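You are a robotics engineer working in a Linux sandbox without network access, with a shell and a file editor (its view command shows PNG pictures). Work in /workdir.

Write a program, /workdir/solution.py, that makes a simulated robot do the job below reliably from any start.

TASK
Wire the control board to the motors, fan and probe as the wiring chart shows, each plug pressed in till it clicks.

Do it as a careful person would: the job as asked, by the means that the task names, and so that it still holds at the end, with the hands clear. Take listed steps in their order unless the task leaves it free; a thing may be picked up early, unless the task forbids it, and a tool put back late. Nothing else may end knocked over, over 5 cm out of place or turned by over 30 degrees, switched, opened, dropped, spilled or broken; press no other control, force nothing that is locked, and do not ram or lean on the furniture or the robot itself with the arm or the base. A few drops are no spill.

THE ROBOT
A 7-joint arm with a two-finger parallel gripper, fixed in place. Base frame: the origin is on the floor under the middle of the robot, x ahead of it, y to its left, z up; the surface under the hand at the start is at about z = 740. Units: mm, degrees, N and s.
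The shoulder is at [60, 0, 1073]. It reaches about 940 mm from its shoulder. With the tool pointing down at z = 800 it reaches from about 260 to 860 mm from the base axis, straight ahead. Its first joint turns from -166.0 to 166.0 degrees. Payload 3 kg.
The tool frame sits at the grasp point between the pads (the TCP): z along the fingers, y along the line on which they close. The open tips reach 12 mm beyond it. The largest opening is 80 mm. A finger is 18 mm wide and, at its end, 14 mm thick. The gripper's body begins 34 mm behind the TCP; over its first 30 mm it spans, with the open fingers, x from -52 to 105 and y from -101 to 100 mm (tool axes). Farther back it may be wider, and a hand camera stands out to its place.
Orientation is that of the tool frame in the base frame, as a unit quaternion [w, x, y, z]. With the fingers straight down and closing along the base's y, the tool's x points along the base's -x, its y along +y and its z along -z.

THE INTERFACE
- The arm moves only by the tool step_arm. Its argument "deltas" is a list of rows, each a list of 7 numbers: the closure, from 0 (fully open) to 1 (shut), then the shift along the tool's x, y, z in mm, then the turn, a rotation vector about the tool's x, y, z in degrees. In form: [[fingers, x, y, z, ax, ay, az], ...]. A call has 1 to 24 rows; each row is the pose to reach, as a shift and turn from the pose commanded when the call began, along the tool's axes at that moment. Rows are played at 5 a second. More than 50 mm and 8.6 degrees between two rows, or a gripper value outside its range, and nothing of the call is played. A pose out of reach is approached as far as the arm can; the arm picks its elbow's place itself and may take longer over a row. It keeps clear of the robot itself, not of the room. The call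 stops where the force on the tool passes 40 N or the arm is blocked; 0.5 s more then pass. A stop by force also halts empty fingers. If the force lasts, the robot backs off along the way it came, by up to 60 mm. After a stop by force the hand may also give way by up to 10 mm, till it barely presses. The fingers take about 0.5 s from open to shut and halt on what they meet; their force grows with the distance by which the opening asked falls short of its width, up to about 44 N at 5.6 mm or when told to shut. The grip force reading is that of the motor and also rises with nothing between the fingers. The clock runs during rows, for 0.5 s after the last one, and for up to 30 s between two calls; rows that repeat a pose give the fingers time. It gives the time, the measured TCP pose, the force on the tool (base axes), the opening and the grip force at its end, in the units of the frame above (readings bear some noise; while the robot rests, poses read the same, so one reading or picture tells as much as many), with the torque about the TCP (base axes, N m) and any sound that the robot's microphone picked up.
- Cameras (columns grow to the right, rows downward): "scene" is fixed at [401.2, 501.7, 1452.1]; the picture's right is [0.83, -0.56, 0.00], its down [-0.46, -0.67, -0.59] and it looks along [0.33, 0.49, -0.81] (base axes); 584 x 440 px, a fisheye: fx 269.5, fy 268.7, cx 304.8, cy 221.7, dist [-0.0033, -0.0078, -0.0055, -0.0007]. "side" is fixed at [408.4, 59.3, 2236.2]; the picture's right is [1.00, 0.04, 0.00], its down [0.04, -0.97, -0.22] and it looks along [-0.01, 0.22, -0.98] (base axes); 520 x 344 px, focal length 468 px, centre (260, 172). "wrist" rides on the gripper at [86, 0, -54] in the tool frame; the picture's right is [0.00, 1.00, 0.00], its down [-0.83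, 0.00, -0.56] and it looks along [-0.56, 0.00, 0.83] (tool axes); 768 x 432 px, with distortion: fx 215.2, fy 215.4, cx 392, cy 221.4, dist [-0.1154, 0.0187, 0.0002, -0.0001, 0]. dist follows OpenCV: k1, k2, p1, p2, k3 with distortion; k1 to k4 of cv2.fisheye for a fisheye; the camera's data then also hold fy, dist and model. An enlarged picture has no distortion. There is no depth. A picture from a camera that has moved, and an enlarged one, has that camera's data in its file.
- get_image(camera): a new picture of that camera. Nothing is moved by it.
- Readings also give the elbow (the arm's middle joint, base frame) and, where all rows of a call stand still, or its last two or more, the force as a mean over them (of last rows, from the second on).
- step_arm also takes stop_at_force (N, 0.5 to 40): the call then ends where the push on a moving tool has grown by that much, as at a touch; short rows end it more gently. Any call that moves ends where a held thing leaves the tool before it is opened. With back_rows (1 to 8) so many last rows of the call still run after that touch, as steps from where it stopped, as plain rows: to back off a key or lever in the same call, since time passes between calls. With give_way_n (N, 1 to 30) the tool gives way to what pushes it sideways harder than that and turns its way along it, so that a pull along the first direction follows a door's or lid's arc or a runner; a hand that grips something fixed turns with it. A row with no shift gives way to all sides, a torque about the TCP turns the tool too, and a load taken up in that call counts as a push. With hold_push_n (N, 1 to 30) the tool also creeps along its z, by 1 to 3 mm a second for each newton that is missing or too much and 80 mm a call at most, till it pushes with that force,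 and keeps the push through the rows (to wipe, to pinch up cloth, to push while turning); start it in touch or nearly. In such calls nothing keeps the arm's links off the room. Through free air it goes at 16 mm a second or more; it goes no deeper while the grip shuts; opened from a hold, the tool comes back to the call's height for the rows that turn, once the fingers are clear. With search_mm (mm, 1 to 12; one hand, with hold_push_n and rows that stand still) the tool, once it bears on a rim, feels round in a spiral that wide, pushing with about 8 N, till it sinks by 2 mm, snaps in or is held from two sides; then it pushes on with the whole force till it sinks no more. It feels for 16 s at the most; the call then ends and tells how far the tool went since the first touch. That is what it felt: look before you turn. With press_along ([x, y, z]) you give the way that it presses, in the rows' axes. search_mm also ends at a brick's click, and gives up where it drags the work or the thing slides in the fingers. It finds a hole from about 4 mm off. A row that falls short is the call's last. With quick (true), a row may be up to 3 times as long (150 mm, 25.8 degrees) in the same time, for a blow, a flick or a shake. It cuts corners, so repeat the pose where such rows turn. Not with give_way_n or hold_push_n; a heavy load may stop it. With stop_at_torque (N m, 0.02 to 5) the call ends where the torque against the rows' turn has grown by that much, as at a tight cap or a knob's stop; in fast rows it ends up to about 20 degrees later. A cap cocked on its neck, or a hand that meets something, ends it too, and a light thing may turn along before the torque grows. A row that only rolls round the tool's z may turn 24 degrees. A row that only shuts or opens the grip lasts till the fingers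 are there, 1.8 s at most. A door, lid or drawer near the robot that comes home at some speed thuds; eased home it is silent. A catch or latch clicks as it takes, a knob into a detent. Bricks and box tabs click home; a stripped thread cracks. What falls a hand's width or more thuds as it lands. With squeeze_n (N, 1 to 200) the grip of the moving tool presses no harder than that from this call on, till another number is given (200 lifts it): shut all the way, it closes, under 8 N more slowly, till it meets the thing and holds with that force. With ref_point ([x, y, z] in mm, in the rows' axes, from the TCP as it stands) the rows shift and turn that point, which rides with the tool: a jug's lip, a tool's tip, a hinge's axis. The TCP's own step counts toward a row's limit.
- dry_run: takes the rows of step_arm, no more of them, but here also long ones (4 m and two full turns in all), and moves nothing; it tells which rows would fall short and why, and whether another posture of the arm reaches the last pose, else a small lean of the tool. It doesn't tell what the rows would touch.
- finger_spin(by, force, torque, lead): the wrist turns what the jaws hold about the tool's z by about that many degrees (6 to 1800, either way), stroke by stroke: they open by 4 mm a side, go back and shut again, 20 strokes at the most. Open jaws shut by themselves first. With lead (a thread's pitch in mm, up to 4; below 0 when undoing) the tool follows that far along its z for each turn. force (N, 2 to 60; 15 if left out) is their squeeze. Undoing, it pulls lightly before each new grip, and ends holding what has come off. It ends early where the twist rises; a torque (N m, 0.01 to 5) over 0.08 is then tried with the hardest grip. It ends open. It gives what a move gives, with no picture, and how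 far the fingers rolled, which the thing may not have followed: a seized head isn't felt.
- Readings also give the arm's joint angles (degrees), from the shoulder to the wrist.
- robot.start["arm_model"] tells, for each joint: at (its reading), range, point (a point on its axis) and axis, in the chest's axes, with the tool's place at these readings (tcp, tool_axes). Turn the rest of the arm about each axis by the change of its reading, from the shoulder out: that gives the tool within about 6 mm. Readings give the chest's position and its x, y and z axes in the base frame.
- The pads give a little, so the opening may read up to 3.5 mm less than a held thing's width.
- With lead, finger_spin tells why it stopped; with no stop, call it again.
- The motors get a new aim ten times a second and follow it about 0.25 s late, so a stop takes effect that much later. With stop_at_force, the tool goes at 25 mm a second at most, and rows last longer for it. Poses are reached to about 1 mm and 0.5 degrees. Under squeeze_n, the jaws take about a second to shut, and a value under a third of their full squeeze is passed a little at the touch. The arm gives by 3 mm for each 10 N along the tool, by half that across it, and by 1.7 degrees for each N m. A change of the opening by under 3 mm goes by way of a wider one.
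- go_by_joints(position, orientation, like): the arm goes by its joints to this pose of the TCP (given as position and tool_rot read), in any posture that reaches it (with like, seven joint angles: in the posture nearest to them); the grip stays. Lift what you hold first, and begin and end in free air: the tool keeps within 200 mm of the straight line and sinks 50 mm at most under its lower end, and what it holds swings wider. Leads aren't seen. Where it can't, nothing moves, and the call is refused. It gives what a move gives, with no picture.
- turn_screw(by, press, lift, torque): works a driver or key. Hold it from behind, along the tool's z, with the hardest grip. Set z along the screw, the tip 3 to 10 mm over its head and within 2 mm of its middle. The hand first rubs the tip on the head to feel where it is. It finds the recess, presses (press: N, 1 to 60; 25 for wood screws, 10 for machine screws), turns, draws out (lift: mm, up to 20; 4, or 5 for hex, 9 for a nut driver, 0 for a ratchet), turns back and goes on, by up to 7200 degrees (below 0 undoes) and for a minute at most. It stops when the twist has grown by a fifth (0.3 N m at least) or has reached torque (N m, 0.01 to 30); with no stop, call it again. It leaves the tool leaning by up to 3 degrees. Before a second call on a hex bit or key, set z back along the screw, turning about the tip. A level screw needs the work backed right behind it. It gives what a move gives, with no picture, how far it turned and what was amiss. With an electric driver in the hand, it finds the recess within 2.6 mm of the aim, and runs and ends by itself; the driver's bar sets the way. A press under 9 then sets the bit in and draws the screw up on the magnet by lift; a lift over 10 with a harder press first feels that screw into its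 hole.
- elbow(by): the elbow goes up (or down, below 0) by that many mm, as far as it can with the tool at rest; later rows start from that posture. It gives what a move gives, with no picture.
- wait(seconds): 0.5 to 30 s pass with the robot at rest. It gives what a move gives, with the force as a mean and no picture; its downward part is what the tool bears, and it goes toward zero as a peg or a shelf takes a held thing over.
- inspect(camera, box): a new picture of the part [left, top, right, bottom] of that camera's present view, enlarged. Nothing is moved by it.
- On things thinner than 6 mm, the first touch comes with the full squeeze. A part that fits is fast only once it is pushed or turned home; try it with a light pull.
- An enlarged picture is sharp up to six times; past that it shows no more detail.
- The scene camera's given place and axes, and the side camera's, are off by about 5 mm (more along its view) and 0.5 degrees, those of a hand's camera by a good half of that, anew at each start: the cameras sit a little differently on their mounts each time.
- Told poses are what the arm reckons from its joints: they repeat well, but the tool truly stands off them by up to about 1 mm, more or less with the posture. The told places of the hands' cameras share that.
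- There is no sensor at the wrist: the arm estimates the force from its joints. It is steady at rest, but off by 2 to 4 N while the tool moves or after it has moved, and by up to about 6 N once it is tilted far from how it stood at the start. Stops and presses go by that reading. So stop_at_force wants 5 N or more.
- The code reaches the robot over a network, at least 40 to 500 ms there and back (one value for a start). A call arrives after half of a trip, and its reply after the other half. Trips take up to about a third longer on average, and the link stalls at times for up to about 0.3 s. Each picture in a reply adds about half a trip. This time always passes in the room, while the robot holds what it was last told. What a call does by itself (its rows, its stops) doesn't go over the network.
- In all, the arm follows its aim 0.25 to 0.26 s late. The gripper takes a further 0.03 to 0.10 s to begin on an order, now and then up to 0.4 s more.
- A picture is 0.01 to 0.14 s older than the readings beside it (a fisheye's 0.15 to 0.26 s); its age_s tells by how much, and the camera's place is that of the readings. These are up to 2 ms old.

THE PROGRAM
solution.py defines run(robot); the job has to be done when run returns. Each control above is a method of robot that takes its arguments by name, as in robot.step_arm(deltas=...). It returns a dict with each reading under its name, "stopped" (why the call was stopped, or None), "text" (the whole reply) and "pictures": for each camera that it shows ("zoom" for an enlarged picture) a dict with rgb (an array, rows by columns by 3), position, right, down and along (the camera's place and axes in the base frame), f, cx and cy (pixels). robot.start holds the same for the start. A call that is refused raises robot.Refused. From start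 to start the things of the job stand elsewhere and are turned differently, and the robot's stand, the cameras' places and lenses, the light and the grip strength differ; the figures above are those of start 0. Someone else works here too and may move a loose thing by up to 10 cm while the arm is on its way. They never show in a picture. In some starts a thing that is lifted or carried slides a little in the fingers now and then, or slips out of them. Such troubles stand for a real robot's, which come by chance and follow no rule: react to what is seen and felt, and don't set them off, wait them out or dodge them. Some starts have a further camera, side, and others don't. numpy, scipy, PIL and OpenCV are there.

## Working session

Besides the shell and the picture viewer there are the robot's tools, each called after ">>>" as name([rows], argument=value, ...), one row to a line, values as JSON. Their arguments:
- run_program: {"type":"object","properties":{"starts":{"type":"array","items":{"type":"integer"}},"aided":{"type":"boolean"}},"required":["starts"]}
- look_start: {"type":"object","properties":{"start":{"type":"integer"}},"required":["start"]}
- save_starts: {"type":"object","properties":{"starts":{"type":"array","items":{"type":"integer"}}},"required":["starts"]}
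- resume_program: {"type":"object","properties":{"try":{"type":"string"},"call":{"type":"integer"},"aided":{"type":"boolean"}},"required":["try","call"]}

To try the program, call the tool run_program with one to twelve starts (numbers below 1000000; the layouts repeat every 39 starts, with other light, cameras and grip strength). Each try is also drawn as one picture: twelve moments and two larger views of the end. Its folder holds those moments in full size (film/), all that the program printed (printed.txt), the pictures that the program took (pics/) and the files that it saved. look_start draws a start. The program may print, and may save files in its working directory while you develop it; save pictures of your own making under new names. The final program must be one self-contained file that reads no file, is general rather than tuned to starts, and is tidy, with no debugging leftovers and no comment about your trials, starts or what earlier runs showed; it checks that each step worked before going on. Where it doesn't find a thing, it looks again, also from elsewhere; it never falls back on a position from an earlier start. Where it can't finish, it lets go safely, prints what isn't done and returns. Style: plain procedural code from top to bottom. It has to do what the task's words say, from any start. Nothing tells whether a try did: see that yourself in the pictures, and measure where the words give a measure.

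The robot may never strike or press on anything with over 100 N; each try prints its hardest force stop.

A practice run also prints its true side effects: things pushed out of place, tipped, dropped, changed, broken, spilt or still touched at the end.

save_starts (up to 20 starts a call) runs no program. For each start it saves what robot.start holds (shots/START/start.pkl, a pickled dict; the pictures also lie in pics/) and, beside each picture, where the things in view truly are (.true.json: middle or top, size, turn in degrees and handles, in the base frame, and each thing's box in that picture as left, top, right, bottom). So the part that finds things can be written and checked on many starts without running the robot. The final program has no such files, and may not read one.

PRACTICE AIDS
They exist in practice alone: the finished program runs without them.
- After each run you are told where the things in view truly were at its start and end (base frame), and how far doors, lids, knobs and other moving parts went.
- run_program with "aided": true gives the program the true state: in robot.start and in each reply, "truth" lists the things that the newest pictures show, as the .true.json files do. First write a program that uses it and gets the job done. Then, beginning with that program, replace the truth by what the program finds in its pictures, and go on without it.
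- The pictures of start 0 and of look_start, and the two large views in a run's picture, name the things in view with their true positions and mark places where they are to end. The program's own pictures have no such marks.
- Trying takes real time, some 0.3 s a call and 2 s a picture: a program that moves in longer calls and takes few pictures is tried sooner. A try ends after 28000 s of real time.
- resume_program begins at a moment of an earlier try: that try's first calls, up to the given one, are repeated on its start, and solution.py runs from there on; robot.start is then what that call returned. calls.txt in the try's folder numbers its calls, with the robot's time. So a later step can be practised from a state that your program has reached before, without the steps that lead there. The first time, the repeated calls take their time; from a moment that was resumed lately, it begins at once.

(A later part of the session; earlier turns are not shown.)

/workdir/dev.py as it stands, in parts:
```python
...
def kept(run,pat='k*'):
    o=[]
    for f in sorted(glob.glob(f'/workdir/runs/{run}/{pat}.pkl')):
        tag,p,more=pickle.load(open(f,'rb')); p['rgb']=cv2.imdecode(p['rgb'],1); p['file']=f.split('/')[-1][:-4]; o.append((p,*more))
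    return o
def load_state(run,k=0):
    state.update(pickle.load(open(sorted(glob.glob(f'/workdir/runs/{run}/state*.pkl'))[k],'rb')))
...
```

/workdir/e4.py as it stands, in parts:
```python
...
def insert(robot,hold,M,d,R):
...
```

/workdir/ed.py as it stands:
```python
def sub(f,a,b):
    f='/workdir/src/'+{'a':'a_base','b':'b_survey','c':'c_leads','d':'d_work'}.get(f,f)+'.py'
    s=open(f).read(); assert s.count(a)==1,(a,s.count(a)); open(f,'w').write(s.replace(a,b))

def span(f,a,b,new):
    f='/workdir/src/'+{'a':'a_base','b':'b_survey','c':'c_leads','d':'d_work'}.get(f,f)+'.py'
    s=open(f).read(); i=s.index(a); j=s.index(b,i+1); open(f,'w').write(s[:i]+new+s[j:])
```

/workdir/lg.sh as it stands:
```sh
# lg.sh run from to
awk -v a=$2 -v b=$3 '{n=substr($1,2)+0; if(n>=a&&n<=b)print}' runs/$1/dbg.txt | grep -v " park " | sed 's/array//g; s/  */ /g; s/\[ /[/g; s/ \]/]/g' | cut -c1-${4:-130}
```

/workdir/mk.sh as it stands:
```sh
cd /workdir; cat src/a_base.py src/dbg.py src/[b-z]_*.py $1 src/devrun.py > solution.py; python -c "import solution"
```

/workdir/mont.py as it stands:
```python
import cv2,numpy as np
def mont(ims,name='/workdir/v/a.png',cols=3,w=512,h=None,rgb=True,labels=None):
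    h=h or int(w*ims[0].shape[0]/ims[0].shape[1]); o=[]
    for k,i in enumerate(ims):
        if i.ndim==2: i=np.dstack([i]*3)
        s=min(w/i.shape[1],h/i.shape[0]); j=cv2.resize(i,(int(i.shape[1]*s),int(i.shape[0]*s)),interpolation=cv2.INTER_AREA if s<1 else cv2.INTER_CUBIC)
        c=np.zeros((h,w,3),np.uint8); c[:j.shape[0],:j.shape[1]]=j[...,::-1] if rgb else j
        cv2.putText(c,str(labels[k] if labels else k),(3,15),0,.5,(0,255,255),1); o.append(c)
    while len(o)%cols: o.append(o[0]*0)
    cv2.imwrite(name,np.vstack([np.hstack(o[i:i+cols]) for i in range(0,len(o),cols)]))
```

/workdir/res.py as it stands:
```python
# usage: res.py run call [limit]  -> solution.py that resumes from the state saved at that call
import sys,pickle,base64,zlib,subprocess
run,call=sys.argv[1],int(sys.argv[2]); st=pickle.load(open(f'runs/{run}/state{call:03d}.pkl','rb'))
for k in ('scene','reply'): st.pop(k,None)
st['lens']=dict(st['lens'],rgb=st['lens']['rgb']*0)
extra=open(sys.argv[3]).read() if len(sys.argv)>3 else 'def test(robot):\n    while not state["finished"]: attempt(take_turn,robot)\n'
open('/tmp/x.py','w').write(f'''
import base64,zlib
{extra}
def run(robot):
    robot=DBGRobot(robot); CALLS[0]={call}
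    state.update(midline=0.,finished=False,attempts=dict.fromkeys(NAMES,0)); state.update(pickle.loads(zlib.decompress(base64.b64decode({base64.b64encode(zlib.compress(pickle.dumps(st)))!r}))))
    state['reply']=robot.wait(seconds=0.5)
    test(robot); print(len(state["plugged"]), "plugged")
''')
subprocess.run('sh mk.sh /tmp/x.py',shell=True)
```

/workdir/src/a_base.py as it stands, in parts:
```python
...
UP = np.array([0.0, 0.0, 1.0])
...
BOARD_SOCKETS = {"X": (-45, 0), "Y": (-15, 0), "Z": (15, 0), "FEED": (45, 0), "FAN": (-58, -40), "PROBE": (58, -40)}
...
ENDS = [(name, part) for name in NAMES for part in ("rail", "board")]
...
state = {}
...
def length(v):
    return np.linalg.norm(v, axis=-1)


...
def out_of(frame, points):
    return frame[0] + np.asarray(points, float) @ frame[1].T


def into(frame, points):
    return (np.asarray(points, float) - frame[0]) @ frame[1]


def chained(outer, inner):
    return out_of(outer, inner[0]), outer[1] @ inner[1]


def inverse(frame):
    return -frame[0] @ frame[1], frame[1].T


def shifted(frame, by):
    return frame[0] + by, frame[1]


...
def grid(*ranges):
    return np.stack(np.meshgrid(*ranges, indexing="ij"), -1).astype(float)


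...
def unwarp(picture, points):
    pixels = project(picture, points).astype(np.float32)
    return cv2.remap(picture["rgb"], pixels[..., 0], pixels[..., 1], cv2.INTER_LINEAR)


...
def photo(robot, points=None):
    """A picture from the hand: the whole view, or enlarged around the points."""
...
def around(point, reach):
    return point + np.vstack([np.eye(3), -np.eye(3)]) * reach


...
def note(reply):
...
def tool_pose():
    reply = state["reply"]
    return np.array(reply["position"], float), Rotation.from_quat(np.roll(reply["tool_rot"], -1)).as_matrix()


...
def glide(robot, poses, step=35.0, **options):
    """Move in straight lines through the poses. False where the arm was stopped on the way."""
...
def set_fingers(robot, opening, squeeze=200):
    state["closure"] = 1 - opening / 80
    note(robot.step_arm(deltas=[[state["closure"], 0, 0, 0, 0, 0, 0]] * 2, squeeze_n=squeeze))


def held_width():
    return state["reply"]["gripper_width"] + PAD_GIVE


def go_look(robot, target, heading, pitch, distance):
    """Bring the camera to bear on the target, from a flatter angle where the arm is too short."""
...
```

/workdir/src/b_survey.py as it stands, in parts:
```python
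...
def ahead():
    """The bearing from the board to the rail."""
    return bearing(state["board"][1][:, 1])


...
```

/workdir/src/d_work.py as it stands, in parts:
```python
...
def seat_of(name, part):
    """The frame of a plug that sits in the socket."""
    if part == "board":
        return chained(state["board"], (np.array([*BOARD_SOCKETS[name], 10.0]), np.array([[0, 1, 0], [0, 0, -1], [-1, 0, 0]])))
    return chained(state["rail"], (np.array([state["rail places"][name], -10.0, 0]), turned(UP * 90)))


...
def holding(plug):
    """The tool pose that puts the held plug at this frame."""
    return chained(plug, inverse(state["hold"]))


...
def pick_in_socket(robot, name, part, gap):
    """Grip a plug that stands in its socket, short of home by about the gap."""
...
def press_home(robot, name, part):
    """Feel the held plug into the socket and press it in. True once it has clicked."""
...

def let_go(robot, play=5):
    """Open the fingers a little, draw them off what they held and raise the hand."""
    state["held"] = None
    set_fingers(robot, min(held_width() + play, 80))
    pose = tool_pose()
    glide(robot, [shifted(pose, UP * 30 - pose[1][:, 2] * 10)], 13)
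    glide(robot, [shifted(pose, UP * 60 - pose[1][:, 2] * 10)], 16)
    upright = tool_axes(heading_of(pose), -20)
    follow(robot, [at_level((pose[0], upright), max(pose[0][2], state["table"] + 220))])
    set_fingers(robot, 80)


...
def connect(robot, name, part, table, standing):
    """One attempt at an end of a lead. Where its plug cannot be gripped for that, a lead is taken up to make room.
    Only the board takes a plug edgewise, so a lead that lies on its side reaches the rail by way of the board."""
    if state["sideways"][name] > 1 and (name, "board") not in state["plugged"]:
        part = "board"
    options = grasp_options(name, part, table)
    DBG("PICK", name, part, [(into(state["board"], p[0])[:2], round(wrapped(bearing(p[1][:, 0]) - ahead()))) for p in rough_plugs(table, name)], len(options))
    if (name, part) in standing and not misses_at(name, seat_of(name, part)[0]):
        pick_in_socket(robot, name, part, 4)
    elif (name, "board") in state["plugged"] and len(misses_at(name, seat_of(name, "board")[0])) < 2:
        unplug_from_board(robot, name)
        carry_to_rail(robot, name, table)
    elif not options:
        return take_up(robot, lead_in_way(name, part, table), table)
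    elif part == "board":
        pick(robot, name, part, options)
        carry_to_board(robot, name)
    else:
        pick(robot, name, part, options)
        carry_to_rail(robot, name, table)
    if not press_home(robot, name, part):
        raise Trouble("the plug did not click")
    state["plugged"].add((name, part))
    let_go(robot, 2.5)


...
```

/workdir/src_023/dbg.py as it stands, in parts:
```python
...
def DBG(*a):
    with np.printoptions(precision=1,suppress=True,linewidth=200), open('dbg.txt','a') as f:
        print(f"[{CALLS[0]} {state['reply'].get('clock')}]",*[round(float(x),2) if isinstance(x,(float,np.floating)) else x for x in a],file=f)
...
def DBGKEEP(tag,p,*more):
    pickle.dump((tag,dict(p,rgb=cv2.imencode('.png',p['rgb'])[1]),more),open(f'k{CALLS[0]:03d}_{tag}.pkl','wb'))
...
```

View /workdir/v/a.png

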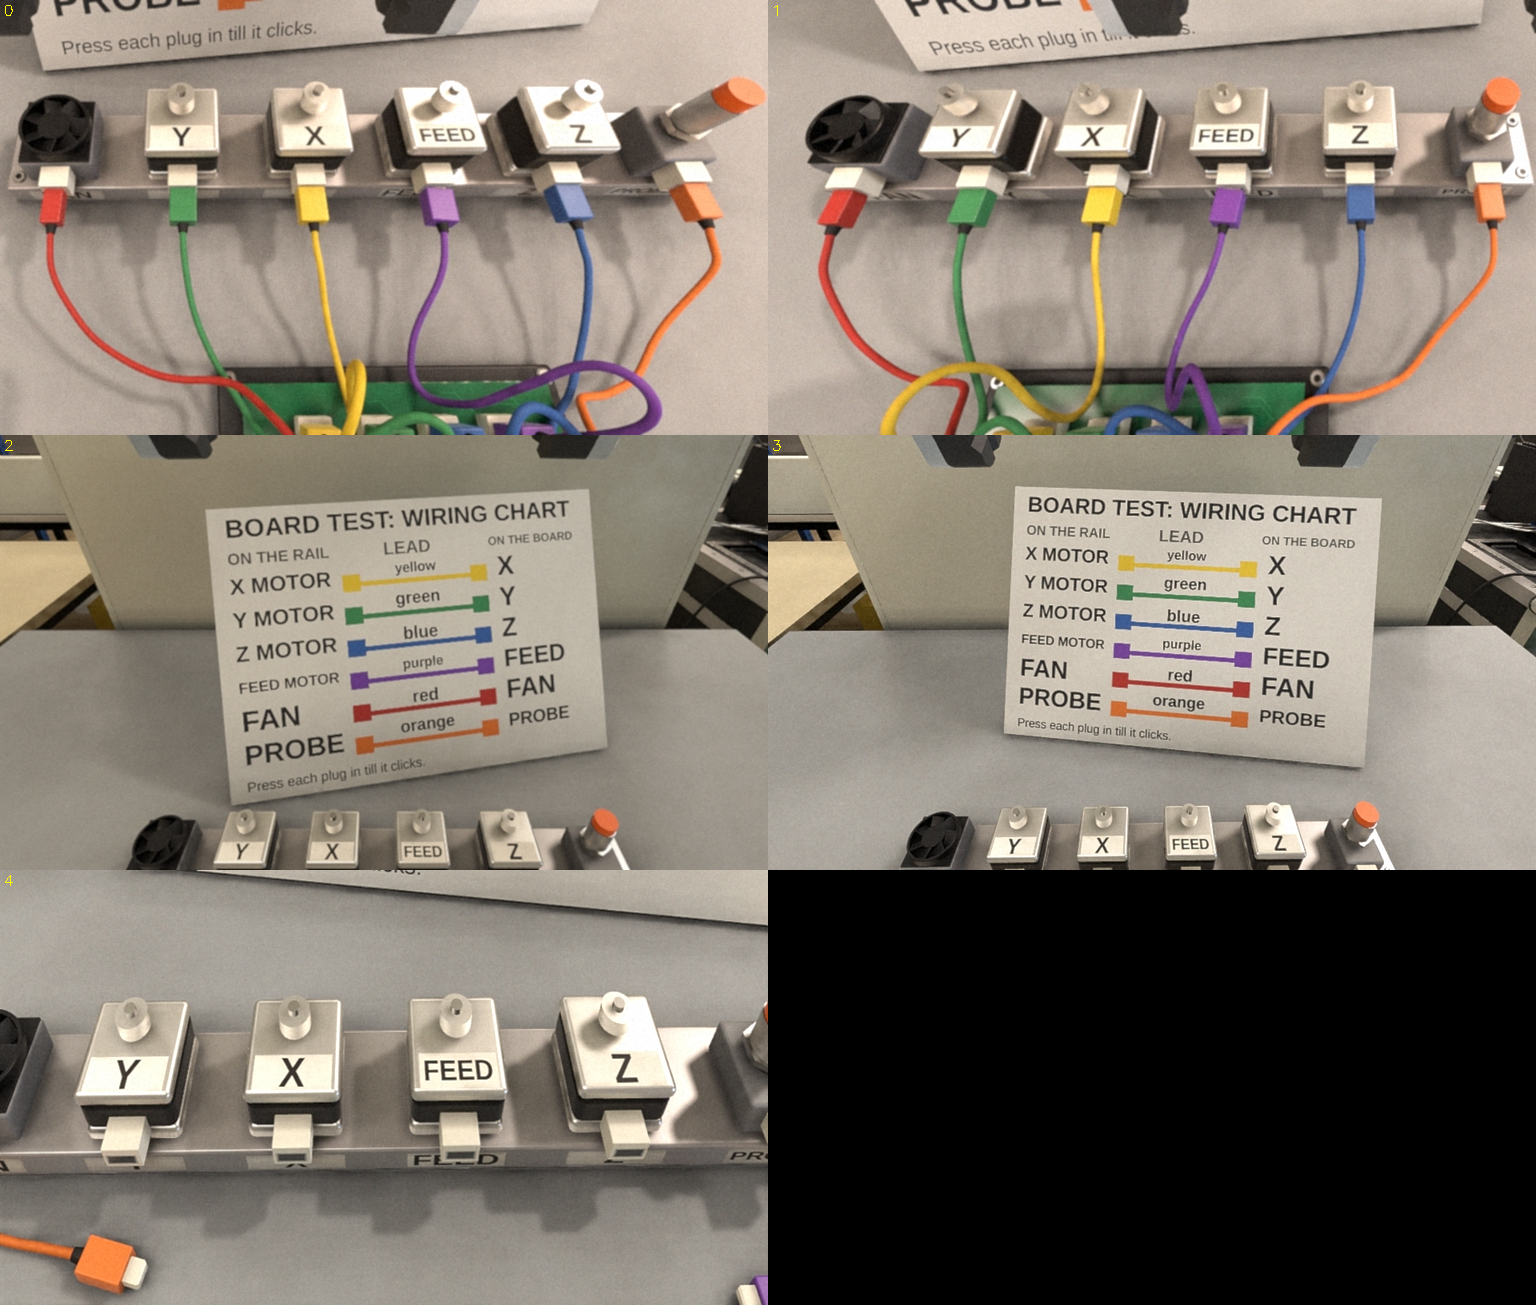

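```bash
cd /workdir && sh lg.sh 025_start147 22 44 150; grep -h PRESS runs/02[45]*/dbg.txt | sed 's/\[ */[/g; s/[][]//g' > /tmp/p.txt; python - <<'E'
import numpy as np
np.set_printoptions(precision=1,suppress=True,linewidth=200)
L=[l.split() for l in open('/tmp/p.txt')]
for part in ('rail','board'):
    A=np.array([[float(x) for x in l[5:8]] for l in L if l[4]==part]); print(part,len(A),sum(len(l)<9 for l in L if l[4]==part)); print(np.percentile(A,[0,2,10,50,90,98,100],axis=0).T)
    print(A[np.abs(A[:,1:]).max(1)>2.8].tolist())
E
sed -n 40,42p runs/025_start147/calls.txt
```

```text
[22 44.0] . [231.7 45.3 125.7] F [1.3 0.7 -0.9] w 80.0 [26 38 -6 101 -32 27 -108]
[23 44.0] plug 0.1 [274.5 -26.5 -23.3] -66.7
[23 44.0] plan 1.31 1 1
[24 46.0] . [269.8 -28.5 70.1] F [-0.9 0.9 -0.2] w 80.0 [15 38 -3 110 -49 16 -100]
[25 46.0] fit 0.18 0.17 [713.2 155.3 746.4] [0.9 0.9]
[25 46.0] plug 0.18 [274.4 -26.2 -22.4] -66.74
[26 48.3] . [270.1 -28.3 31.4] F [-0.4 1. 0.6] w 24.7 [16 43 -4 107 -50 14 -98]
[27 49.8] . [269.9 -28.3 15.9] F [1.2 0.9 -0.6] w 24.7 [18 45 -6 106 -52 13 -95]
[28 51.1] . [269.9 -28.3 15.9] F [0.8 1. -0.3] w 14.3 [18 45 -6 106 -52 13 -95]
[29 51.1] near FEED 0.07 [-1.1 0. -0.2] [0. 2.6 0.2]
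[30 53.5] . [269.6 -28.7 85.4] F [-0.3 0.2 -1.4] w 14.3 [14 36 -1 111 -48 18 -101]
[30 53.5] LAY 49 [203. -68. -23.3]
[30 53.5] plan 5.35 6 6
[31 55.7] . [269.6 -29.3 320.] F [-0.2 1.5 0.2] w 14.3 [12 10 2 117 -15 26 -131]
[32 57.6] . [241.4 -15.5 330.9] F [0.3 -0.5 -1.9] w 14.3 [7 10 10 115 -5 30 -175]
[33 58.7] . [241.3 -15.6 283.1] F [-0.3 -0.7 0.8] w 14.3 [7 13 10 118 -7 24 -174]
[34 59.8] . [192. 9.7 250.5] F [1.2 -2.7 1.9] w 14.3 [8 17 12 118 -8 20 -176]
[35 60.9] . [126.4 43.9 205.9] F [0.2 -0.6 -1.2] w 14.3 [7 23 19 117 -15 16 -174]
[36 62.3] . [36. 91.3 116.5] F [1.7 0.1 -0.2] w 14.3 [12 39 22 109 -31 12 -169]
[37 64.0] . [36. 93.2 47.5] F [-0.2 1.1 1.1] w 14.3 [16 47 16 105 -35 6 -166]
[38 64.0] near FEED 0.14 [-1.5 -0. -0.9] [0. 2.8 -0.2]
[39 65.5] . [35.3 95.4 46.4] F [-0.4 0.2 0.3] w 14.3 [17 48 16 104 -35 6 -166]
[40 75.0] . [35.9 107.7 53.6] F [-0.7 0.5 -0.2] w 14.3 [14 49 20 101 -34 12 -168] STOP stopped in row 6: it sank and bears again, or is held from two 
[40 75.0] PRESS FEED rail [2.3 0.2 6.9] snap
[41 76.3] . [36. 107.7 53.6] F [0. 0.7 0.1] w 17.3 [14 49 20 101 -34 12 -168]
[42 77.8] . [36.1 103.8 92.5] F [-0.6 -0.1 -0.5] w 17.3 [12 44 23 104 -33 15 -168]
[43 78.9] . [35.7 104.6 122.8] F [-0.5 -0.3 -0.9] w 17.3 [9 41 26 105 -32 17 -170]
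[43 78.9] plan 0.81 1 1
[44 80.4] . [35.2 107.6 219.6] F [1. 0.6 -0.5] w 17.3 [14 30 23 104 -15 30 -181]
rail 131 0
[[-0.9 -0.5  0.3  1.1  1.8  2.3  2.5]
 [-0.7 -0.5 -0.3  0.1  0.5  0.7  0.9]
 [-4.2 -1.4 -0.3  0.3  0.9  2.5  6.9]]
[[-0.6, 0.4, -4.2], [2.3, 0.2, 6.9], [0.4, -0.7, 3.2]]
board 132 0
[[-1.7 -1.  -0.4  0.4  1.2  2.1  2.3]
 [-1.2 -0.8 -0.4  0.   0.5  0.8  1.5]
 [-1.  -0.5 -0.1  0.6  1.2  1.5  1.8]]
[]
40 75.0 s step_arm
41 76.3 s step_arm
42 77.8 s step_arm
```

```bash
cd /workdir && cat > /tmp/e.py <<'E'
def tr(robot,tag):
    r=robot.get_image(camera='wrist')
    s=seat_of('FEED','rail')
    for t in r['truth']:
        if t['name']=='purple plug' and 'middle' in t and length(t['middle']-s[0])<30: print(tag,np.round(into(s,t['middle']),1),{k:v for k,v in t.items() if k not in('name','middle','box')},np.round(into(s,tool_pose()[0]),1),state['reply']['wrist_force'])
def test(robot):
    state['closure']=1; s=seat_of('FEED','rail'); way=s[1][:,0]
    tr(robot,'clicked'); DBGKEEP('a',photo(robot,around(s[0],22)))
    print(note(robot.step_arm(deltas=[[1,0,0,0,0,0,0]]*8,hold_push_n=15,press_along=(way@tool_pose()[1]).tolist()))['text'][:200])
    tr(robot,'pushed'); DBGKEEP('b',photo(robot,around(s[0],22)))
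    set_fingers(robot,22); tr(robot,'open'); DBGKEEP('c',photo(robot,around(s[0],22)))
    let_go(robot); tr(robot,'away')
    go_look(robot,s[0],ahead()+90,20,220); DBGKEEP('d',photo(robot,around(s[0],22)))
E
python res.py 025_start147 21 /tmp/e.py 2>&1 | tail -1; ls runs/025_start147/state* | head -2; python res.py 025_start147 18 /tmp/e.py; grep -h "STOP" runs/025*/dbg.txt | sed 's/.*STOP//; s/[0-9.]\+/N/g' | sort | uniq -c
```

```text
FileNotFoundError: [Errno 2] No such file or directory: 'runs/025_start147/state021.pkl'
runs/025_start147/state018.pkl
runs/025_start147/state045.pkl
     55  stopped in row N: it sank and bears again, or is held from two sides; the commanded pose is now the measured one EXTRA {'the tool went since the first touch': [-N, -N, -N], 'heard': 'snap', 'stopped in row N': 'it sank and bears again, or is held from two sides; the commanded pose is now the measured one'}
      8  stopped in row N: it sank and bears again, or is held from two sides; the commanded pose is now the measured one EXTRA {'the tool went since the first touch': [-N, N, -N], 'heard': 'snap', 'stopped in row N': 'it sank and bears again, or is held from two sides; the commanded pose is now the measured one'}
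      9  stopped in row N: it sank and bears again, or is held from two sides; the commanded pose is now the measured one EXTRA {'the tool went since the first touch': [N, -N, -N], 'heard': 'snap', 'stopped in row N': 'it sank and bears again, or is held from two sides; the commanded pose is now the measured one'}
      3  stopped in row N: it sank and bears again, or is held from two sides; the commanded pose is now the measured one EXTRA {'the tool went since the first touch': [N, N, -N], 'heard': 'snap', 'stopped in row N': 'it sank and bears again, or is held from two sides; the commanded pose is now the measured one'}
     69  stopped in row N: it sank and bears again, or is held from two sides; the commanded pose is now the measured one EXTRA {'the tool went since the first touch': [N, N, N], 'heard': 'snap', 'stopped in row N': 'it sank and bears again, or is held from two sides; the commanded pose is now the measured one'}
```

>>> resume_program(try="025_start147", call=40, aided=true)

```text
start 147: the program ran to its end; ended at 93 s after 17 calls; force stops 0; side effects: none; picture: runs/026_start147/film.png
truly, at the start (base frame, mm): yellow lead middle [650.0, 56.0, 742.0]; yellow plug middle [545.0, 146.0, 745.0], turned 49.0 degrees; yellow plug middle [755.0, -34.0, 745.0], turned -131.0 degrees; green lead middle [271.0, 461.0, 744.0]; green plug middle [154.0, 535.0, 745.0], turned 56.0 degrees; green plug middle [391.0, 390.0, 745.0], turned -124.0 degrees; blue lead middle [315.0, 436.0, 742.0]; blue plug middle [233.0, 547.0, 745.0], turned 46.0 degrees; blue plug middle [398.0, 325.0, 745.0], turned -139.0 degrees; purple lead middle [587.0, 204.0, 742.0]; purple plug middle [458.0, 255.0, 745.0], turned 69.0 degrees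; purple plug middle [716.0, 154.0, 745.0], turned -111.0 degrees; red lead middle [759.0, 186.0, 742.0]; red plug middle [660.0, 283.0, 745.0], turned 45.0 degrees; red plug middle [855.0, 86.0, 745.0], turned -135.0 degrees; orange lead middle [397.0, 625.0, 742.0]
truly, at the end (base frame, mm): yellow lead middle [650.0, 56.0, 742.0]; yellow plug middle [545.0, 146.0, 745.0], turned 49.0 degrees; yellow plug middle [755.0, -34.0, 745.0], turned -131.0 degrees; green lead middle [271.0, 461.0, 744.0]; green plug middle [154.0, 535.0, 745.0], turned 56.0 degrees; green plug middle [391.0, 390.0, 745.0], turned -124.0 degrees; blue lead middle [315.0, 436.0, 742.0]; blue plug middle [233.0, 547.0, 745.0], turned 46.0 degrees; blue plug middle [398.0, 325.0, 745.0], turned -139.0 degrees; purple lead middle [607.0, 304.0, 759.0]; purple plug middle [637.0, 174.0, 745.0], turned -155.0 degrees; purple plug middle [643.0, 423.0, 777.0], turned -46.0 degrees; red lead middle [759.0, 186.0, 742.0]; red plug middle [660.0, 283.0, 745.0], turned 45.0 degrees; red plug middle [855.0, 86.0, 745.0], turned -135.0 degrees; orange lead middle [397.0, 625.0, 742.0]
clock: 79.3
position: [640.0, 419.1, 794.5]
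tool_rot: [-0.08, 0.907, 0.373, 0.178]
wrist_force: [-11.6, -10.1, 3.8]
mean force: [-11.31, -9.03, 3.27]
moment: [-0.08, 0.1, -0.04]
gripper_width: 14.3
gr
0 plugged
```

```bash
cd /workdir; sh lg.sh 026_start147 40 48 130; python - <<'E'
import sys; sys.path.insert(0,'/workdir')
exec(open('/workdir/dev.py').read())
K=kept('026_start147'); mont([k[0]['rgb'][::-1,::-1] for k in K],cols=2,w=600,labels=[k[0]['file'] for k in K])
E
```

```text
(no output)
```

View /workdir/v/a.png

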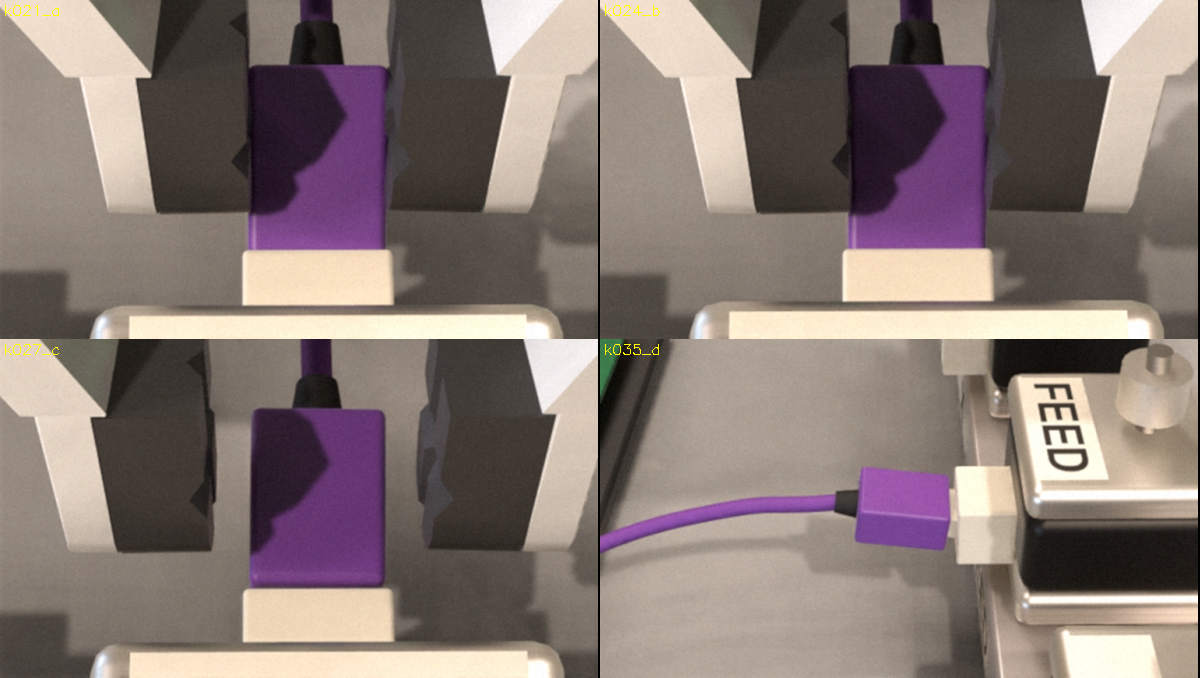

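```bash
cd /workdir && cat > /tmp/e.py <<'E'
def side(robot,tag,s):
    go_look(robot,s[0]+s[1][:,0]*10,ahead()+90,20,200); DBGKEEP(tag,photo(robot,around(s[0]+s[1][:,0]*5,14)))
def pull(robot,s):
    for k in range(12):
        glide(robot,[shifted(tool_pose(),-s[1][:,0]*0.8)],1)
        print(round(into(s,tool_pose()[0])[0],1),round(np.array(state['reply']['wrist_force'])@s[1][:,0],1),state['reply'].get('heard',''),end=' | ')
    print()
def test(robot):
    state['closure']=1; s=seat_of('FEED','rail'); way=s[1][:,0]
    let_go(robot); side(robot,'a',s)
    pick_in_socket(robot,'FEED','rail',1); pull(robot,s)
    print(press_home(robot,'FEED','rail')); let_go(robot); side(robot,'b',s)
    pick_in_socket(robot,'FEED','rail',0)
    print(note(robot.step_arm(deltas=[[1,0,0,0,0,0,0]]*8,hold_push_n=18,press_along=(way@tool_pose()[1]).tolist())).get('heard'))
    let_go(robot); side(robot,'c',s)
    pick_in_socket(robot,'FEED','rail',0); pull(robot,s)
E
python res.py 025_start147 18 /tmp/e.py
```

```text
(no output)
```

>>> resume_program(try="025_start147", call=40, aided=true)

```text
start 147: the program ran to its end; ended at 161 s after 65 calls; force stops 0; side effects: wb purple lead b is still touched; picture: runs/027_start147/film.png
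truly, at the start (base frame, mm): yellow lead middle [650.0, 56.0, 742.0]; yellow plug middle [545.0, 146.0, 745.0], turned 49.0 degrees; yellow plug middle [755.0, -34.0, 745.0], turned -131.0 degrees; green lead middle [271.0, 461.0, 744.0]; green plug middle [154.0, 535.0, 745.0], turned 56.0 degrees; green plug middle [391.0, 390.0, 745.0], turned -124.0 degrees; blue lead middle [315.0, 436.0, 742.0]; blue plug middle [233.0, 547.0, 745.0], turned 46.0 degrees; blue plug middle [398.0, 325.0, 745.0], turned -139.0 degrees; purple lead middle [587.0, 204.0, 742.0]; purple plug middle [458.0, 255.0, 745.0], turned 69.0 degrees; purple plug middle [716.0, 154.0, 745.0], turned -111.0 degrees; red lead middle [759.0, 186.0, 742.0]; red plug middle [660.0, 283.0, 745.0], turned 45.0 degrees; red plug middle [855.0, 86.0, 745.0], turned -135.0 degrees; orange lead middle [397.0, 625.0, 742.0]
truly, at the end (base frame, mm): yellow lead middle [650.0, 56.0, 742.0]; yellow plug middle [545.0, 146.0, 745.0], turned 49.0 degrees; yellow plug middle [755.0, -34.0, 745.0], turned -131.0 degrees; green lead middle [271.0, 461.0, 744.0]; green plug middle [154.0, 535.0, 745.0], turned 56.0 degrees; green plug middle [391.0, 390.0, 745.0], turned -124.0 degrees; blue lead middle [315.0, 436.0, 742.0]; blue plug middle [233.0, 547.0, 745.0], turned 46.0 degrees; blue plug middle [398.0, 325.0, 745.0], turned -139.0 degrees; purple lead middle [606.0, 297.0, 758.0]; purple plug middle [636.0, 166.0, 745.0], turned -159.0 degrees; purple plug middle [638.0, 417.0, 777.0], turned -45.0 degrees; red lead middle [759.0, 186.0, 742.0]; red plug middle [660.0, 283.0, 745.0], turned 45.0 degrees; red plug middle [855.0, 86.0, 745.0], turned -135.0 degrees; orange lead middle [397.0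, 625.0, 742.0]
-5.4 1.5  | -5.4 2.4  | -5.5 7.4  | -5.5 7.4  | -6.8 8.9  | -9.4 3.0  | -10.2 1.4 pop | -11.6 2.0  | -12.1 1.8  | -13.7 0.9  | -13.6 1.0  | -14.9 1.0  | 
True
None
-4.3 5.7  | -4.3 5.9  | -4.6 9.3  | -4.6 10.0  | -5.6 10.0  | -7.9 7.0  | -8.0 6.9  | -10.0 3.7 pop | -11.9 2.3  | -11.8 2.1  | -13.5 2.1  | -13.2 2.1  | 
0 plugged
```

```bash
cd /workdir && grep -E "PRESS|near" runs/027_start147/dbg.txt; python - <<'E'
import sys; sys.path.insert(0,'/workdir')
exec(open('/workdir/dev.py').read())
K=kept('027_start147','k*_[abc]'); mont([k[0]['rgb'][::-1,::-1] for k in K],cols=3,w=600,labels=[k[0]['file'] for k in K])
E
```

```text
[31 93.4] near FEED 0.3 [-1.   0.1  0.3] [0.  4.4 0. ]
[44 105.1] near FEED 0.09 [0.5 0.  1.6] [ 0.   8.6 -0. ]
[46 110.5] PRESS FEED rail [-0.2  0.2  0.1] popsnap
[58 128.0] near FEED 0.38 [-9.   1.2 -8.9] [ 0.1  5.6 -0.2]
[71 149.2] near FEED 0.37 [-6.4  0.9 -5.5] [0.  0.9 0. ]
```

View /workdir/v/a.png

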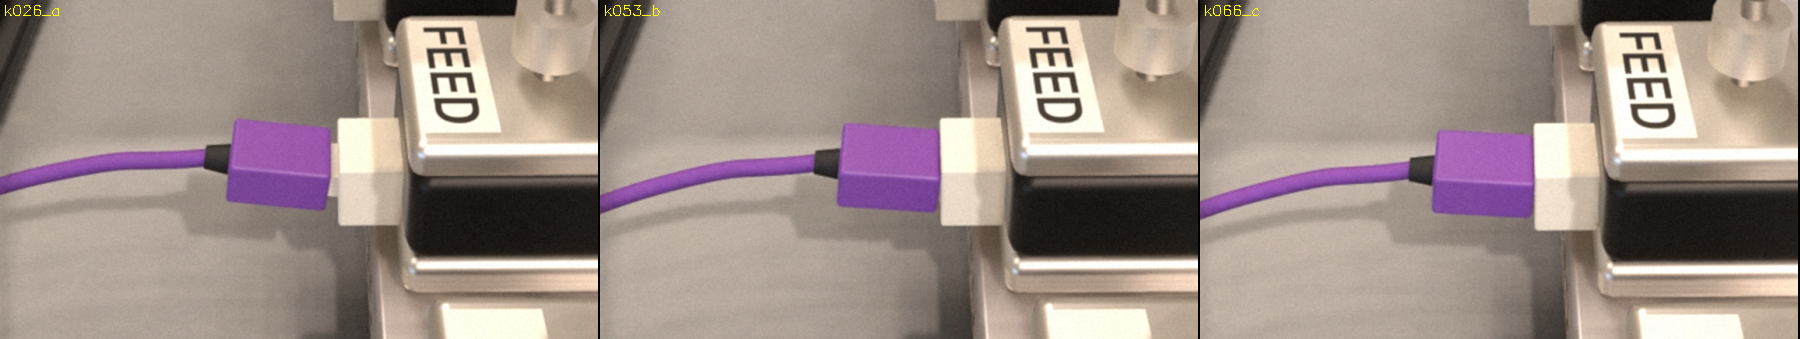

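```bash
cd /workdir && cat > t23.py <<'E'
exec(open('dev.py').read())
rows=[]
for r in sorted(glob.glob('runs/'+sys.argv[1])):
    r=r[5:]; K=kept(r,'k*check')[-4:]
    if len(K)<4: continue
    load_state(r,-1); row=[]
    for name,part in sorted(ENDS,key=lambda e:e[1]):
        s=seat_of(name,part); p=K[(0 if BOARD_SOCKETS[name][0]>0 else 1) if part=='board' else 2+(state['rail places'][name]>0)][0]
        im=unwarp(p,out_of(s,grid(np.arange(-1,15,.16),np.arange(-10,10,.16),[5])[:,:,0])); im[69,:12]=im[69,-12:]=(255,0,255); row.append(im)
    row=np.hstack(row); cv2.putText(row,r[9:],(0,12),0,.5,(0,0,0)); rows.append(row)
cv2.imwrite('v/a.png',np.vstack(rows)[...,::-1])
E
python t23.py '025*'
```

```text
(no output)
```

View /workdir/v/a.png

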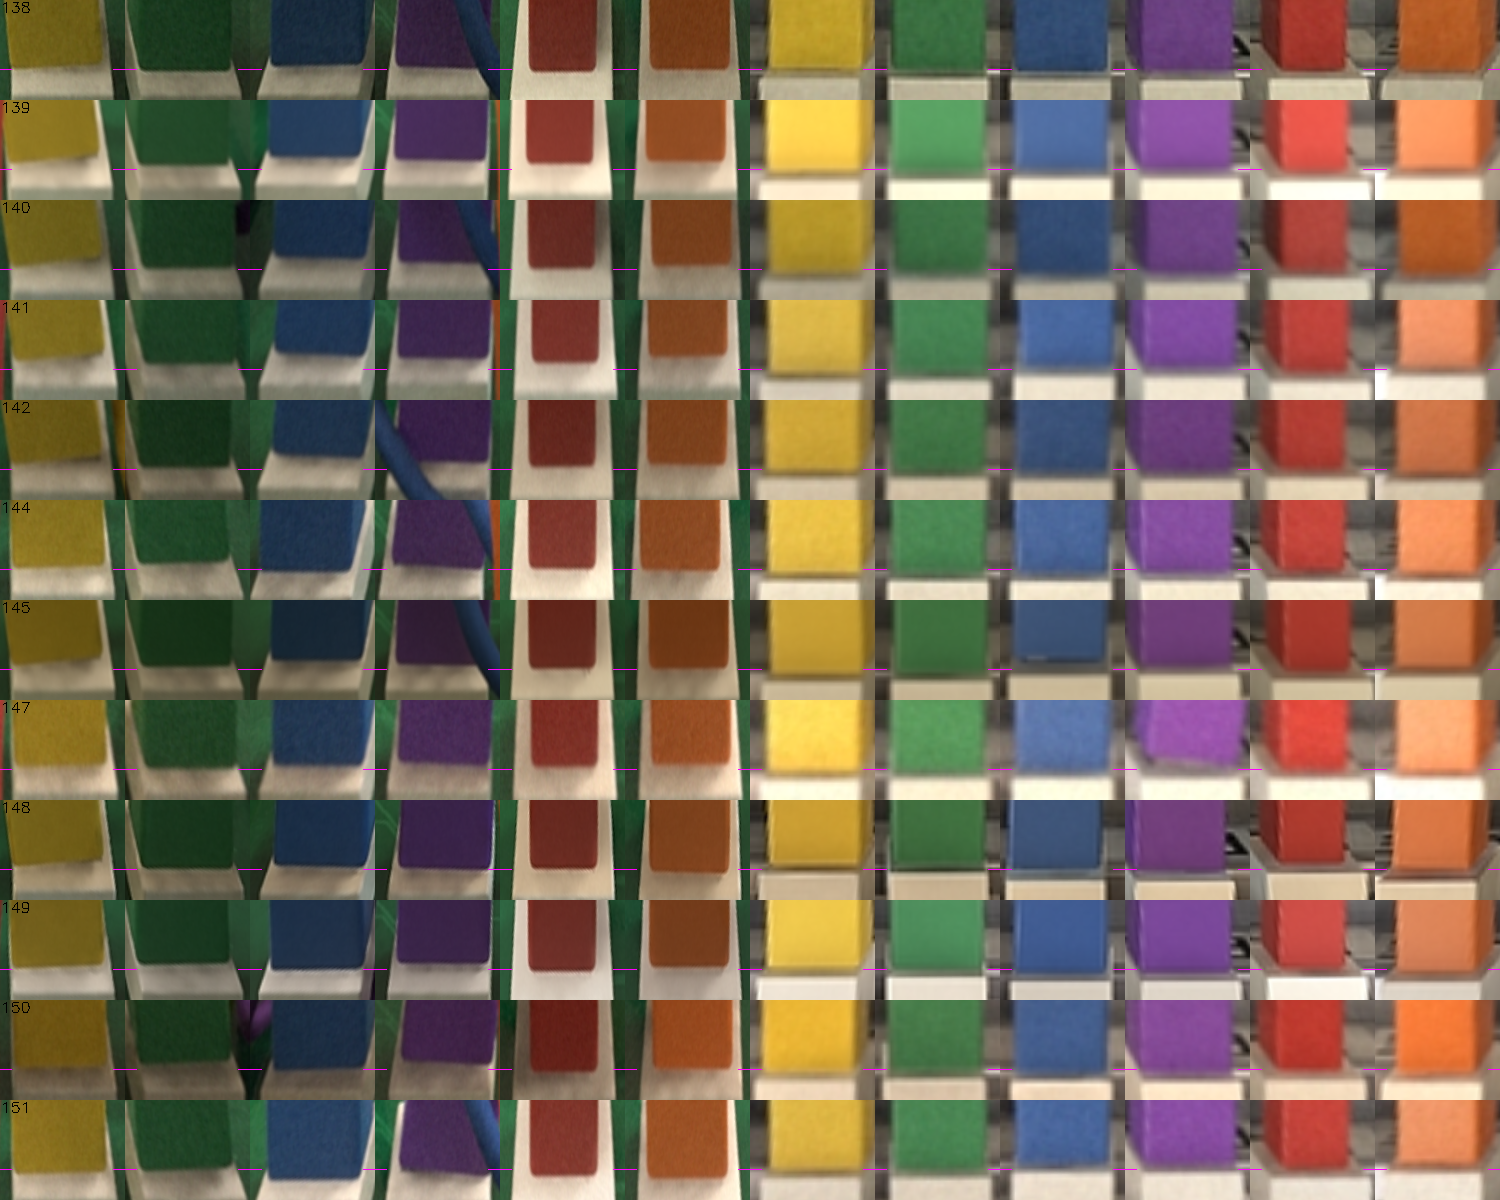

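```bash
cd /workdir && grep -E "PICK|PRESS" runs/025_start142/dbg.txt | cut -c1-40 | sed -n 13,16p; c=$(grep "PRESS Y board" runs/025_start142/dbg.txt | sed 's/\[//; s/ .*//'); sh lg.sh 025_start142 $((c-8)) $((c+4)) 110; ls runs/025_start142/state*| tr '\n' ' ' | sed 's/runs.025_start142.state//g'
```

```text
[193 297.2] PICK Y rail [(array([-190.4,
[212 328.3] PRESS Y rail [0.5 0.3 0.1] s
[220 340.0] PICK Y board [(array([-255.8
[241 373.9] PRESS Y board [ 0.4 -0.2  0.
[233 361.6] . [-57.6 -49.5 83.4] F [1.5 0.4 -0.8] w 14.1 [-8 52 64 127 -94 41 75]
[234 363.6] . [-15.6 -52.9 78.] F [0.6 1.2 -0.5] w 14.1 [-18 57 65 135 -142 44 105]
[235 365.5] . [-14.6 -53. 58.1] F [0.7 1.4 -0.4] w 14.1 [-19 63 64 134 -146 47 103]
[236 366.7] . [-15.4 -23.9 59.] F [-0.8 0.5 -0.8] w 14.1 [-16 64 63 129 -144 44 100]
[237 366.7] near X 0.1 [-0. -0.9 0.2] [0. 0. -0.]
[237 366.7] near Z 0.27 [-0.2 -0. 0.1] [0. 0. -0.]
[237 366.7] LINE 0.17
[238 368.5] . [-14.1 -10.9 57.8] F [0.2 0.9 -0.5] w 14.1 [-15 65 63 126 -143 44 99]
[239 368.5] near Y 0.08 [-0.4 -0.5 -1.5] [-0. 2.8 0.]
[240 369.8] . [-15.2 -10.1 55.7] F [-0.4 -0.2 -0.4] w 14.1 [-15 65 62 126 -143 44 99]
[241 373.9] . [-15.2 -11. 45.3] F [0.8 0.3 1.2] w 14.1 [-14 67 61 126 -148 46 102] STOP stopped in row 6: it s
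[241 373.9] PRESS Y board [0.4 -0.2 0.3] snap
[242 374.9] . [-15.2 -10.9 44.9] F [-0.4 1.8 0.] w 17.1 [-14 67 61 126 -148 46 102]
[243 376.2] . [-15.2 -18.2 81.3] F [0.9 1.8 -1.7] w 17.1 [-17 62 65 130 -143 45 101]
[244 377.2] . [-15.2 -17.6 112.1] F [0. 1.7 -0.5] w 17.1 [-19 59 69 131 -139 44 99]
[244 377.2] plan 12.9 1 1
[245 380.2] . [-15.2 -10.8 219.9] F [0.8 1.5 -1.6] w 17.1 [-4 68 85 92 -55 99 42]
022.pkl 049.pkl 078.pkl 105.pkl 135.pkl 162.pkl 190.pkl 217.pkl 246.pkl 276.pkl 304.pkl 331.pkl 359.pkl 
```

```bash
cd /workdir && cat > /tmp/e0.py <<'E'
def shot(robot,tag):
    DBGKEEP(tag,photo(robot,[around(seat_of(n,'board')[0],16) for n in 'XZ']))
def front(robot,tag):
    go_look(robot,seat_of('Y','board')[0],ahead(),30,190); shot(robot,tag)
def rows(robot,n,**k):
    r=note(robot.step_arm(deltas=[[state['closure'],0,0,0,0,0,0]]*n,**k)); print(k,r['gripper_width'],r['gripper_force'],r['wrist_force'])
E
cat /tmp/e0.py - > /tmp/e.py <<'E'
def test(robot):
    state['closure']=1
    shot(robot,'pressed')
    rows(robot,5,squeeze_n=1); shot(robot,'light')
    state['closure']=1-15.6/80; rows(robot,5,squeeze_n=200); shot(robot,'15.6')
    set_fingers(robot,17.5); shot(robot,'17.5')
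    let_go(robot,-0.9); front(robot,'after')
E
python res.py 025_start142 217 /tmp/e.py
```

```text
(no output)
```

>>> resume_program(try="025_start142", call=241, aided=true)

```text
start 142: the program ran to its end; ended at 391 s after 15 calls; force stops 0; side effects: none; picture: runs/028_start142/film.png
truly, at the start (base frame, mm): yellow lead middle [527.0, 154.0, 742.0]; yellow plug middle [432.0, 255.0, 745.0], turned 44.0 degrees; yellow plug middle [621.0, 52.0, 745.0], turned -137.0 degrees; green lead middle [119.0, 620.0, 742.0]; green plug middle [27.0, 723.0, 745.0], turned 43.0 degrees; green plug middle [214.0, 520.0, 745.0], turned -137.0 degrees; blue lead middle [199.0, 642.0, 742.0]; blue plug middle [98.0, 737.0, 745.0], turned 48.0 degrees; blue plug middle [304.0, 551.0, 745.0], turned -132.0 degrees; purple lead middle [505.0, 222.0, 742.0]; purple plug middle [389.0, 298.0, 745.0], turned 58.0 degrees; purple plug middle [620.0, 146.0, 745.0], turned -123.0 degrees; red lead middle [689.0, 266.0, 742.0]; red plug middle [575.0, 345.0, 745.0], turned 54.0 degrees; red plug middle [800.0, 183.0, 745.0], turned -126.0 degrees; orange lead middle [293.0, 698.0, 742.0]
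truly, at the end (base frame, mm): yellow lead middle [425.0, 518.0, 787.0]; yellow plug middle [399.0, 507.0, 776.0], turned 133.0 degrees; yellow plug middle [487.0, 581.0, 776.0], turned -45.0 degrees; green lead middle [426.0, 538.0, 781.0]; green plug middle [421.0, 485.0, 775.0], turned 135.0 degrees; green plug middle [436.0, 632.0, 776.0], turned -45.0 degrees; blue lead middle [490.0, 450.0, 780.0]; blue plug middle [443.0, 463.0, 776.0], turned 137.0 degrees; blue plug middle [589.0, 479.0, 776.0], turned -45.0 degrees; purple lead middle [482.0, 466.0, 797.0]; purple plug middle [464.0, 442.0, 775.0], turned 136.0 degrees; purple plug middle [539.0, 530.0, 776.0], turned -45.0 degrees; red lead middle [689.0, 266.0, 742.0]; red plug middle [575.0, 345.0, 745.0], turned 54.0 degrees; red plug middle [800.0, 183.0, 745.0], turned -126.0 degrees; orange lead middle [293.0, 698.0, 742.0]
{'squeeze_n': 1} 14.9 4.1 [0.7, 1.1, -0.2]
{'squeeze_n': 200} 15.8 0.0 [-0.1, 0.6, -0.3]
7 plugged
```

```bash
cd /workdir && cat > sk.py <<'E'
exec(open('/workdir/dev.py').read())
r=sorted(glob.glob('runs/*'))[-1][5:]
K=kept(r,sys.argv[1] if len(sys.argv)>1 else 'k*'); mont([k[0]['rgb'][::-1,::-1] for k in K],cols=min(3,len(K)),w=600,labels=[k[0]['file'] for k in K])
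E
python sk.py
```

```text
(no output)
```

View /workdir/v/a.png

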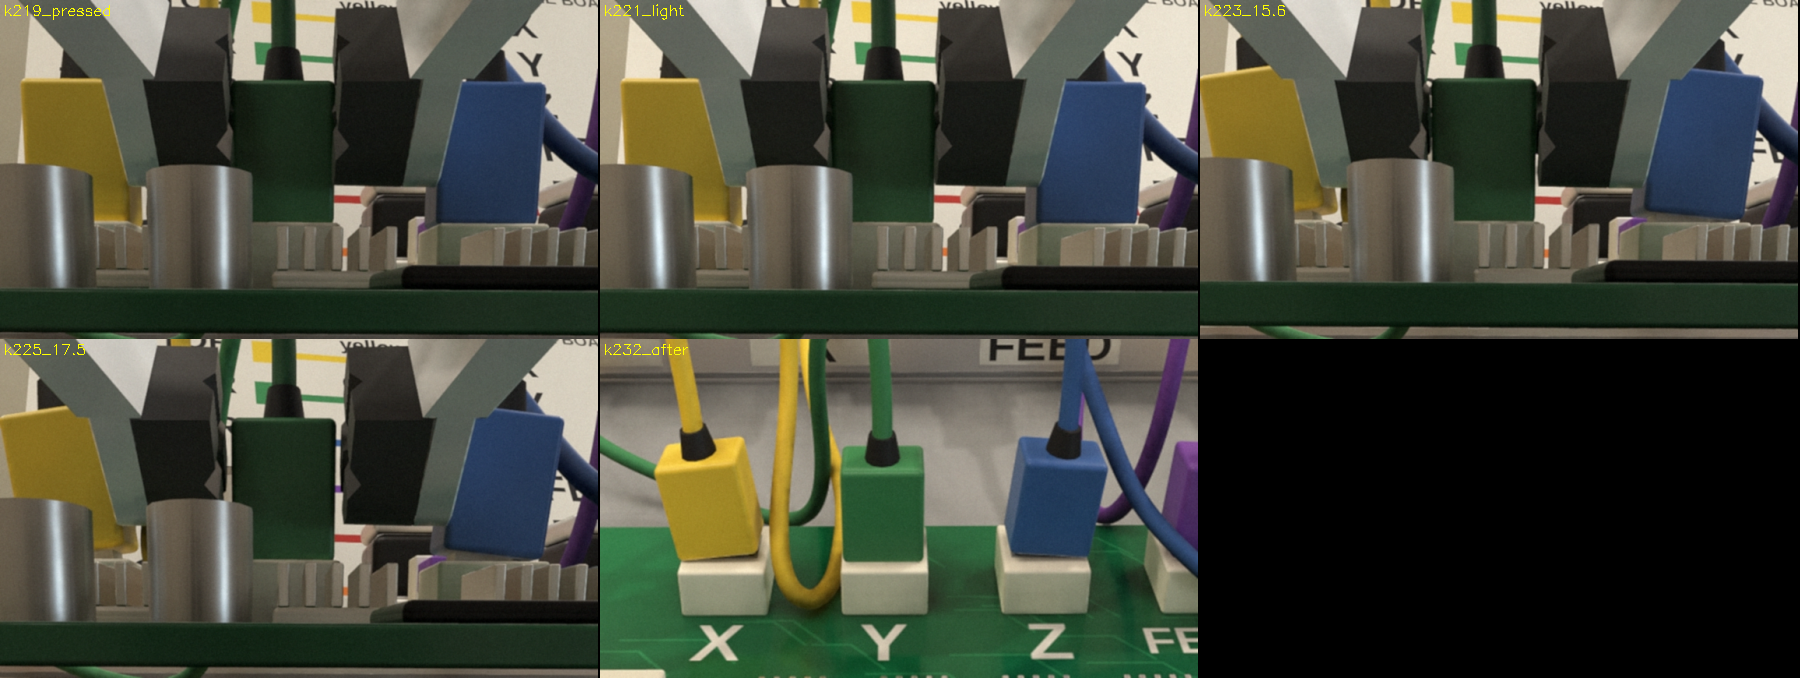

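```bash
cd /workdir && python - <<'E'
exec(open('/workdir/ed.py').read())
span('d','def let_go','    pose = tool_pose()\n    glide(robot, [shifted(pose, UP * 30','''def press_flush(robot, name, part):
    """Let the latched plug straighten in a light grip, and press it once more."""
    seat = seat_of(name, part)
    set_fingers(robot, 0, 1)
    astray = (holding(seat)[0] - tool_pose()[0]) @ seat[1][:, 2]
    if abs(astray) > 2:
        glide(robot, [shifted(tool_pose(), seat[1] @ [-1, 0, astray])], 2)
    set_fingers(robot, 0)
    glide(robot, [shifted(tool_pose(), seat[1][:, 0] * 9)], 1, stop_at_force=16)
    DBG("FLUSH", name, part, (tool_pose()[0] - holding(seat)[0]) @ seat[1], state["heard"])


def let_go(robot):
    """Release what the fingers hold and raise the hand. Between plugs they have no room to open, and slide off first."""
    state["held"], opening = None, min(held_width() + 4, 80)
    if any(20 < length(seat_of(*end)[0] - tool_pose()[0]) < 40 for end in state["plugged"]):
        glide(robot, [tool_pose()] * 5 + [shifted(tool_pose(), UP * 20)], 4, squeeze_n=1)
    set_fingers(robot, opening)
''')
sub('d','''    let_go(robot, 2.5)
''','''    press_flush(robot, name, part)
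    let_go(robot)
''')
E
cat /tmp/e0.py - > /tmp/e.py <<'E'
def test(robot):
    state['closure']=1; state['hold']=chained(inverse(tool_pose()),seat_of('Y','board')); state['plugged'].add(('Y','board'))
    shot(robot,'pressed')
    press_flush(robot,'Y','board'); shot(robot,'flush')
    let_go(robot); front(robot,'after')
E
python res.py 025_start142 217 /tmp/e.py
```

```text
(no output)
```

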